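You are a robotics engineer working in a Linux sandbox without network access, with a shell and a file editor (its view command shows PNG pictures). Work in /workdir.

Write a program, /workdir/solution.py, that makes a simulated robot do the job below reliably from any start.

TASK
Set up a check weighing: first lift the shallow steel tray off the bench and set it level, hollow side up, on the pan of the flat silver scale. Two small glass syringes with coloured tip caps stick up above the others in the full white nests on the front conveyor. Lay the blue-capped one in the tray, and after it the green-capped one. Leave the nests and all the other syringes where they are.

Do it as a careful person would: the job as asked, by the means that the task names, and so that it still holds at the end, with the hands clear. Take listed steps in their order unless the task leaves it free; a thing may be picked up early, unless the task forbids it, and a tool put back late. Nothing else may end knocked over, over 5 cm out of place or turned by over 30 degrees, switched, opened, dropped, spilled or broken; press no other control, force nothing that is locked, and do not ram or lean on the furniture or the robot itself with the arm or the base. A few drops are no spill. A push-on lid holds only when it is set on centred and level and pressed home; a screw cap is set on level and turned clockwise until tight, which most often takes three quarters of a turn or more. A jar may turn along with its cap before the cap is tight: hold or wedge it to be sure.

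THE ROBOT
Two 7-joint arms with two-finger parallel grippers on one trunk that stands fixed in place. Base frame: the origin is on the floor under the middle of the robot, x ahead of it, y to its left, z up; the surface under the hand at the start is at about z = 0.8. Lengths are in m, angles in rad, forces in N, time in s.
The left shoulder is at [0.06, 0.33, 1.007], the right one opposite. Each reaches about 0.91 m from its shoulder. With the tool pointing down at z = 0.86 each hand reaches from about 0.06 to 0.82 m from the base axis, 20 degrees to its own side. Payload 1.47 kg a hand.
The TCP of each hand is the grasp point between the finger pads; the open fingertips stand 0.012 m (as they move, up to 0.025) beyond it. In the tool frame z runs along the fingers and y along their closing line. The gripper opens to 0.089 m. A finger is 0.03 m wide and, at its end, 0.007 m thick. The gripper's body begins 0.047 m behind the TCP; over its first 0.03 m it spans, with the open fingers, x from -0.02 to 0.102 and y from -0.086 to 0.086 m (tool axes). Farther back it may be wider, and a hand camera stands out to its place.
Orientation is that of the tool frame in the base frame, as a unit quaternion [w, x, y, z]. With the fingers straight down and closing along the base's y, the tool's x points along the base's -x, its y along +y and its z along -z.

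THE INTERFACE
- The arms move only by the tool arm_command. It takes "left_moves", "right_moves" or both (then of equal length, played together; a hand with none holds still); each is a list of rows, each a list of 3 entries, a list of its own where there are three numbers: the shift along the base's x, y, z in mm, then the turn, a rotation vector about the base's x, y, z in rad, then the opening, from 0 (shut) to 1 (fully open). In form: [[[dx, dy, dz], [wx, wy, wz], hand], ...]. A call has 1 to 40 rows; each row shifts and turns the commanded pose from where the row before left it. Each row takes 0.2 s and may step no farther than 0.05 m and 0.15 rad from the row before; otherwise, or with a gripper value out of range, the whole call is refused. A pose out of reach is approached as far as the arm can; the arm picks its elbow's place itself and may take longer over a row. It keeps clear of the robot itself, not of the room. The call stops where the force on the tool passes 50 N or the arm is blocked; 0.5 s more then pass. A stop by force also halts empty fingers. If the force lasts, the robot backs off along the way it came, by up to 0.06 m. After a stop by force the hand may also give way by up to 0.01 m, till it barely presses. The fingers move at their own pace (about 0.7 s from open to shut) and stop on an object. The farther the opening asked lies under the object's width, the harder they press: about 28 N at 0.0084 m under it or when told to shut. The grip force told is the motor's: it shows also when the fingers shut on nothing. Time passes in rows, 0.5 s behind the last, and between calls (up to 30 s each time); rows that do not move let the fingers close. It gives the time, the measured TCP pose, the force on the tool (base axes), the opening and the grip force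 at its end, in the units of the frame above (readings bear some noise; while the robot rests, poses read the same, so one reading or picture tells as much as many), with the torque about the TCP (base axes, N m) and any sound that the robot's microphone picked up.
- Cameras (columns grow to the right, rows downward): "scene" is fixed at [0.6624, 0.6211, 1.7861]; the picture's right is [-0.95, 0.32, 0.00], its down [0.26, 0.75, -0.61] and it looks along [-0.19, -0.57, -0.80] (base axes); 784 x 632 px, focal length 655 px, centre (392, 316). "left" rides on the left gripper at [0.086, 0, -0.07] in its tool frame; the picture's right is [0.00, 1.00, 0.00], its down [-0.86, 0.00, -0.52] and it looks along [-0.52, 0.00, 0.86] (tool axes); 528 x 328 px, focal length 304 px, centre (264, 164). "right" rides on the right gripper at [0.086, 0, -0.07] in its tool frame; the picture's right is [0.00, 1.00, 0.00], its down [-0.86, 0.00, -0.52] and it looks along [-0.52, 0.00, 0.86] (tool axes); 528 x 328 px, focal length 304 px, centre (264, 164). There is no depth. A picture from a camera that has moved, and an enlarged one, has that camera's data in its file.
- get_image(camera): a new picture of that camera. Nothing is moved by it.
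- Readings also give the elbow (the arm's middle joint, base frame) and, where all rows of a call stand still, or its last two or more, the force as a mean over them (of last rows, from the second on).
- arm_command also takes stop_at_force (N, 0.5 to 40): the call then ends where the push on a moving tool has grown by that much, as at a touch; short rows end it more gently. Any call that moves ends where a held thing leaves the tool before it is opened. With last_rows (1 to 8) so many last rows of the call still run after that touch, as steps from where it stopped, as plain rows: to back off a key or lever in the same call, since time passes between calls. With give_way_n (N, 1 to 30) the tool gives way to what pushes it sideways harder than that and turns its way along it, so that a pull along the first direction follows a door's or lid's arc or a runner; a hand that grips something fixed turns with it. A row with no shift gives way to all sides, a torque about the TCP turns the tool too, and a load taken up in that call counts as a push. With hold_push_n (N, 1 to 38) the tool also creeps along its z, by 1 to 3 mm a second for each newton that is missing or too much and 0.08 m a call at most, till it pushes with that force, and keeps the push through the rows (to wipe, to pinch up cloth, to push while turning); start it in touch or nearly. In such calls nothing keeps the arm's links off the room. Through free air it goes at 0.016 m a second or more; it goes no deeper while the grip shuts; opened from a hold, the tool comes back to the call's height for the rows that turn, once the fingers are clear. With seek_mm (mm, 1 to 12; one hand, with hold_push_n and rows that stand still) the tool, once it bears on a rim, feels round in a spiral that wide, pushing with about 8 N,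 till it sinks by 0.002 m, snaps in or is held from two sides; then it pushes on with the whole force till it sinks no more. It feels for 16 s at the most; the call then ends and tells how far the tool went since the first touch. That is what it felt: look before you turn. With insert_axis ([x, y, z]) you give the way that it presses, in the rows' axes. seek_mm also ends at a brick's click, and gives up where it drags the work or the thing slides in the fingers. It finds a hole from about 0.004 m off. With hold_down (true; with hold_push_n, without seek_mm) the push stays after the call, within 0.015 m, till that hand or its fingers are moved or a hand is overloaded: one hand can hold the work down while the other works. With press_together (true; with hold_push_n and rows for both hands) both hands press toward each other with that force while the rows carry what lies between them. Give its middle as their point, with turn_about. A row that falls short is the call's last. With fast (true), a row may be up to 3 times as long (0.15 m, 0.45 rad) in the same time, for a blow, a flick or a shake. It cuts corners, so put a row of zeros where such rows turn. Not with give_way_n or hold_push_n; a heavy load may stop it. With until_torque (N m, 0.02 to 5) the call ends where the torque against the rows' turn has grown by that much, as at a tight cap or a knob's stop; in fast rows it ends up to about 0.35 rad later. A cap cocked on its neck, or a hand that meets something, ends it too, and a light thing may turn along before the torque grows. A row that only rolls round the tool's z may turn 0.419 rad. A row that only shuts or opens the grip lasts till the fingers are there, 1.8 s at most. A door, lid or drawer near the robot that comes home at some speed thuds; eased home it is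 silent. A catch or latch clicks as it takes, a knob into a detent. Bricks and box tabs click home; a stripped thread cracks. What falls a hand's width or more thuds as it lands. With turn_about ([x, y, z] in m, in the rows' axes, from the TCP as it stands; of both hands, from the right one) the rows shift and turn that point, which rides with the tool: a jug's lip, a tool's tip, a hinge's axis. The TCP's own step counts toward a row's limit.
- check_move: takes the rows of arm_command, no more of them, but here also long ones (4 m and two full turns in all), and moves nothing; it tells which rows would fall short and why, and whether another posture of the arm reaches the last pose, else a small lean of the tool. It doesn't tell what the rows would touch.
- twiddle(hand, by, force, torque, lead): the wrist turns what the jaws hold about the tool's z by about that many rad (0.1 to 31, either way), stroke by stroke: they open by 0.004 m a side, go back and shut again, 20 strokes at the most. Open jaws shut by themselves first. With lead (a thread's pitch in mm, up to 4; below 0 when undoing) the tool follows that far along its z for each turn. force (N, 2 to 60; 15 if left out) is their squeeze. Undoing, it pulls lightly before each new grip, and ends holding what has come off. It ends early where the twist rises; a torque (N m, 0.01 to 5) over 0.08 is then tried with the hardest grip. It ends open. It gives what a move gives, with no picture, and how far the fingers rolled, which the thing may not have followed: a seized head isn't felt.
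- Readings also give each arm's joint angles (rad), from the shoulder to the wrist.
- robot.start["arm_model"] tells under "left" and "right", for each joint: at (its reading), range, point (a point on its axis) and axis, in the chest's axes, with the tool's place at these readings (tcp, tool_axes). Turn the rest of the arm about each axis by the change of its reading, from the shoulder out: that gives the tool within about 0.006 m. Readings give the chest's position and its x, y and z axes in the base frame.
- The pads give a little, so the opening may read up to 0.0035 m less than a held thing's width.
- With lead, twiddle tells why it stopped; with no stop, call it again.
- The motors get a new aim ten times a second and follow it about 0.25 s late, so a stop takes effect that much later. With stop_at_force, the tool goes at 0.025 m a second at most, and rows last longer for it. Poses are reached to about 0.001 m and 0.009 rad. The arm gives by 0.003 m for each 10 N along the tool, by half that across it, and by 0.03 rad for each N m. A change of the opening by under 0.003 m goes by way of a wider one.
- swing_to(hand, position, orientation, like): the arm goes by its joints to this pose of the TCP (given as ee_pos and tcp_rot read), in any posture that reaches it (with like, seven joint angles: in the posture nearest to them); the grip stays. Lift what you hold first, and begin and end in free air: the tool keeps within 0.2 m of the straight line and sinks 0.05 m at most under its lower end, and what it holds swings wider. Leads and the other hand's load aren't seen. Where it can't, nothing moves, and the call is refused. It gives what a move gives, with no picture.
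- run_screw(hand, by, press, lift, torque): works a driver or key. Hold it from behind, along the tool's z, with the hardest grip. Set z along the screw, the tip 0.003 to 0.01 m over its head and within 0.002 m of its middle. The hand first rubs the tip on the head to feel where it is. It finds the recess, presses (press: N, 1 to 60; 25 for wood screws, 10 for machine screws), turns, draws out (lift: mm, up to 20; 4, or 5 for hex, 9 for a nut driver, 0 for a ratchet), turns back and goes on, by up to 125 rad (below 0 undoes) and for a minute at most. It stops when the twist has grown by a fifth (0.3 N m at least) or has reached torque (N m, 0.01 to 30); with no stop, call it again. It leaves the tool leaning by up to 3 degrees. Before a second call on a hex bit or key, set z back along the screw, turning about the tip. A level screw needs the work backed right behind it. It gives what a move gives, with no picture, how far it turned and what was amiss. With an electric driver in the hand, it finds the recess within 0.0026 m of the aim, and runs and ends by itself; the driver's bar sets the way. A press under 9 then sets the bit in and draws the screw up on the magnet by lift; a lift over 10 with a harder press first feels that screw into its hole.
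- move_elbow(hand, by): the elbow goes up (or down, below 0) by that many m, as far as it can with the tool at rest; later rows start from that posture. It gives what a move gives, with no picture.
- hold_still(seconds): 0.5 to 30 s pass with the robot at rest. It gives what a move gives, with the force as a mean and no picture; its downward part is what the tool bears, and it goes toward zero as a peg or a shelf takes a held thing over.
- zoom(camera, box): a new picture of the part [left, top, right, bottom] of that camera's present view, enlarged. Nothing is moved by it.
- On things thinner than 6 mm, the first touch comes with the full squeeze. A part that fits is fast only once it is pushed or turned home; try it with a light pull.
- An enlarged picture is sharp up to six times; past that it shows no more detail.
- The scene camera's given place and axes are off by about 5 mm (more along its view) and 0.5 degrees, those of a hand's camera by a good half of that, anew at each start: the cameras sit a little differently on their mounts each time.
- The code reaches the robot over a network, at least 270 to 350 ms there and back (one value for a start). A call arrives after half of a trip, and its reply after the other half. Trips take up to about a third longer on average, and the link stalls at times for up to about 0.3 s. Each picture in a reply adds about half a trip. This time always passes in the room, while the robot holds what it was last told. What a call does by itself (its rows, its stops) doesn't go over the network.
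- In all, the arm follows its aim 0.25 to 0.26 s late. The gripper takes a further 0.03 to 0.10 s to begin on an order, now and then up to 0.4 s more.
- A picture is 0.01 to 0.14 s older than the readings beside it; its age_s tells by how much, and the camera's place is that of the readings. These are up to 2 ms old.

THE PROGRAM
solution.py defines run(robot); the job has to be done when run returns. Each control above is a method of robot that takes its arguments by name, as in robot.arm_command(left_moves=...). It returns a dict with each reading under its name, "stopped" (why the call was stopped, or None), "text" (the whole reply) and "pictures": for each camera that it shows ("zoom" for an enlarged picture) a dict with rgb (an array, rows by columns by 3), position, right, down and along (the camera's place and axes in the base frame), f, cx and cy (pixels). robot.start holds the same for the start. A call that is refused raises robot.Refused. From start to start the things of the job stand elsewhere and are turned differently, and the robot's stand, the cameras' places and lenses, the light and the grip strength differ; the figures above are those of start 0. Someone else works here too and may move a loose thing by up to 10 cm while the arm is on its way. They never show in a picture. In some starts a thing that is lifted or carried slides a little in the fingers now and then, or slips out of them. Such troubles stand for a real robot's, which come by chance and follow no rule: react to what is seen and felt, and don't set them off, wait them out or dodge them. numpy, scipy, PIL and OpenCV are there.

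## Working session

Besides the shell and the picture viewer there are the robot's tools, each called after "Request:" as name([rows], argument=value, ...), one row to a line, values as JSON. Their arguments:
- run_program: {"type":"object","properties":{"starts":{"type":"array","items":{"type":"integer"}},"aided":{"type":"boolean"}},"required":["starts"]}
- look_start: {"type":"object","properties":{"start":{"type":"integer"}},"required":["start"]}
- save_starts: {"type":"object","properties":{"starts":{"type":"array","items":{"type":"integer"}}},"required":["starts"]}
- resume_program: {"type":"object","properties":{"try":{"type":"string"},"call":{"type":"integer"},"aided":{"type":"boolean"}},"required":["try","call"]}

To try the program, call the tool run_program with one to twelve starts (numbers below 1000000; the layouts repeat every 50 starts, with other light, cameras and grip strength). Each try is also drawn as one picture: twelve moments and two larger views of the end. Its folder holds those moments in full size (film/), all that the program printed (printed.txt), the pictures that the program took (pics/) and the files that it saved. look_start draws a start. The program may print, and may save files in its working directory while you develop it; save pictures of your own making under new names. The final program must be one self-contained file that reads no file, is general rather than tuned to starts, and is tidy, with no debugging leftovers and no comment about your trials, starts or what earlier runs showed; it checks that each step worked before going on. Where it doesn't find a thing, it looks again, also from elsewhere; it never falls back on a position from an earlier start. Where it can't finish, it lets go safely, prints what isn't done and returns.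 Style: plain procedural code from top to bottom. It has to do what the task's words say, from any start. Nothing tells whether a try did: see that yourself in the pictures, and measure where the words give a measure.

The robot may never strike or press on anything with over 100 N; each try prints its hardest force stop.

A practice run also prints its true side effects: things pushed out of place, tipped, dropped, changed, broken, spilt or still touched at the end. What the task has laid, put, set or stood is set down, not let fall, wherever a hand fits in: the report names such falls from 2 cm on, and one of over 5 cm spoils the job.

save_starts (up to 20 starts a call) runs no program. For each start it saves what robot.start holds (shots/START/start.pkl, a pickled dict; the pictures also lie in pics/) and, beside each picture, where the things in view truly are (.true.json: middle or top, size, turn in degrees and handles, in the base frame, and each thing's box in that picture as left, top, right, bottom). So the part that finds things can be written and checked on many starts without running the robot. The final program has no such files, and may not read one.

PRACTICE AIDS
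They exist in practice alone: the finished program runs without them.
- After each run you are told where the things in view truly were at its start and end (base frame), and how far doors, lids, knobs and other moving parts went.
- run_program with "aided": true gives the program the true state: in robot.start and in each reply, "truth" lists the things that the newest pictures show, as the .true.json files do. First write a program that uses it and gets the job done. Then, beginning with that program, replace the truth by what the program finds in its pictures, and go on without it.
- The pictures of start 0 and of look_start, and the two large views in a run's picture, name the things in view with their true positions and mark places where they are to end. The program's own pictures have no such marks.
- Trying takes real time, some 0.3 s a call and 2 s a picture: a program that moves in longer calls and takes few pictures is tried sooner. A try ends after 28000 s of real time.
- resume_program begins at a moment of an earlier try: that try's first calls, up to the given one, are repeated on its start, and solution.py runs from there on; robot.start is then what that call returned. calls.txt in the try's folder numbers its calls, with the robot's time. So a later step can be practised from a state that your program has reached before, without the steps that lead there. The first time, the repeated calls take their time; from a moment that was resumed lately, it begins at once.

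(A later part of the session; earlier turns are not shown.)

View /tmp/ends.png

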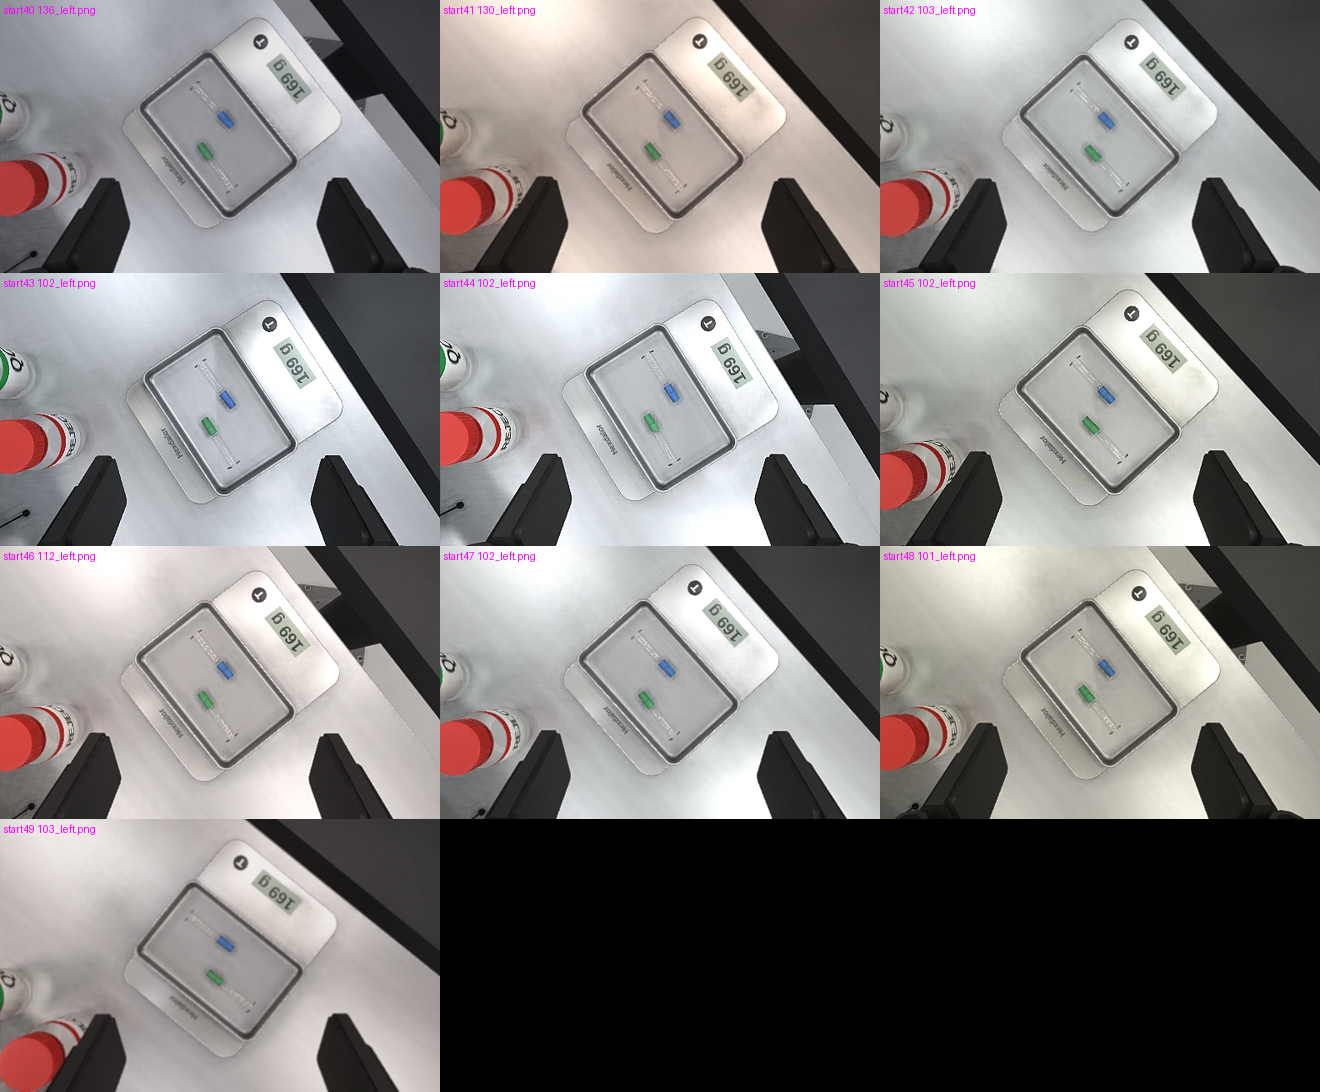

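View /tmp/moved.png

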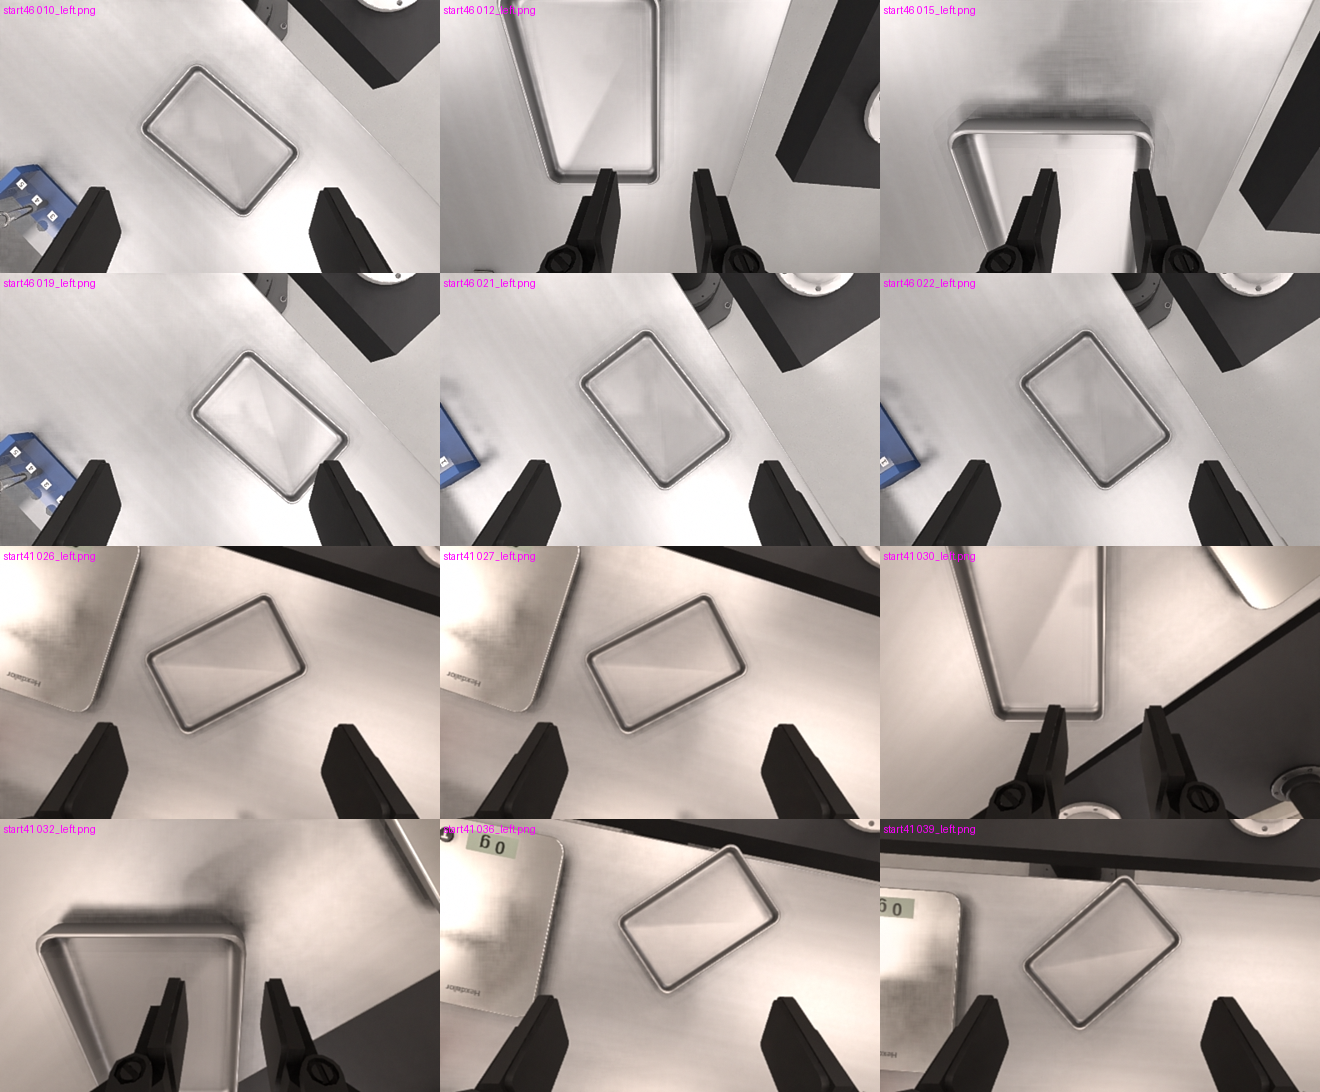

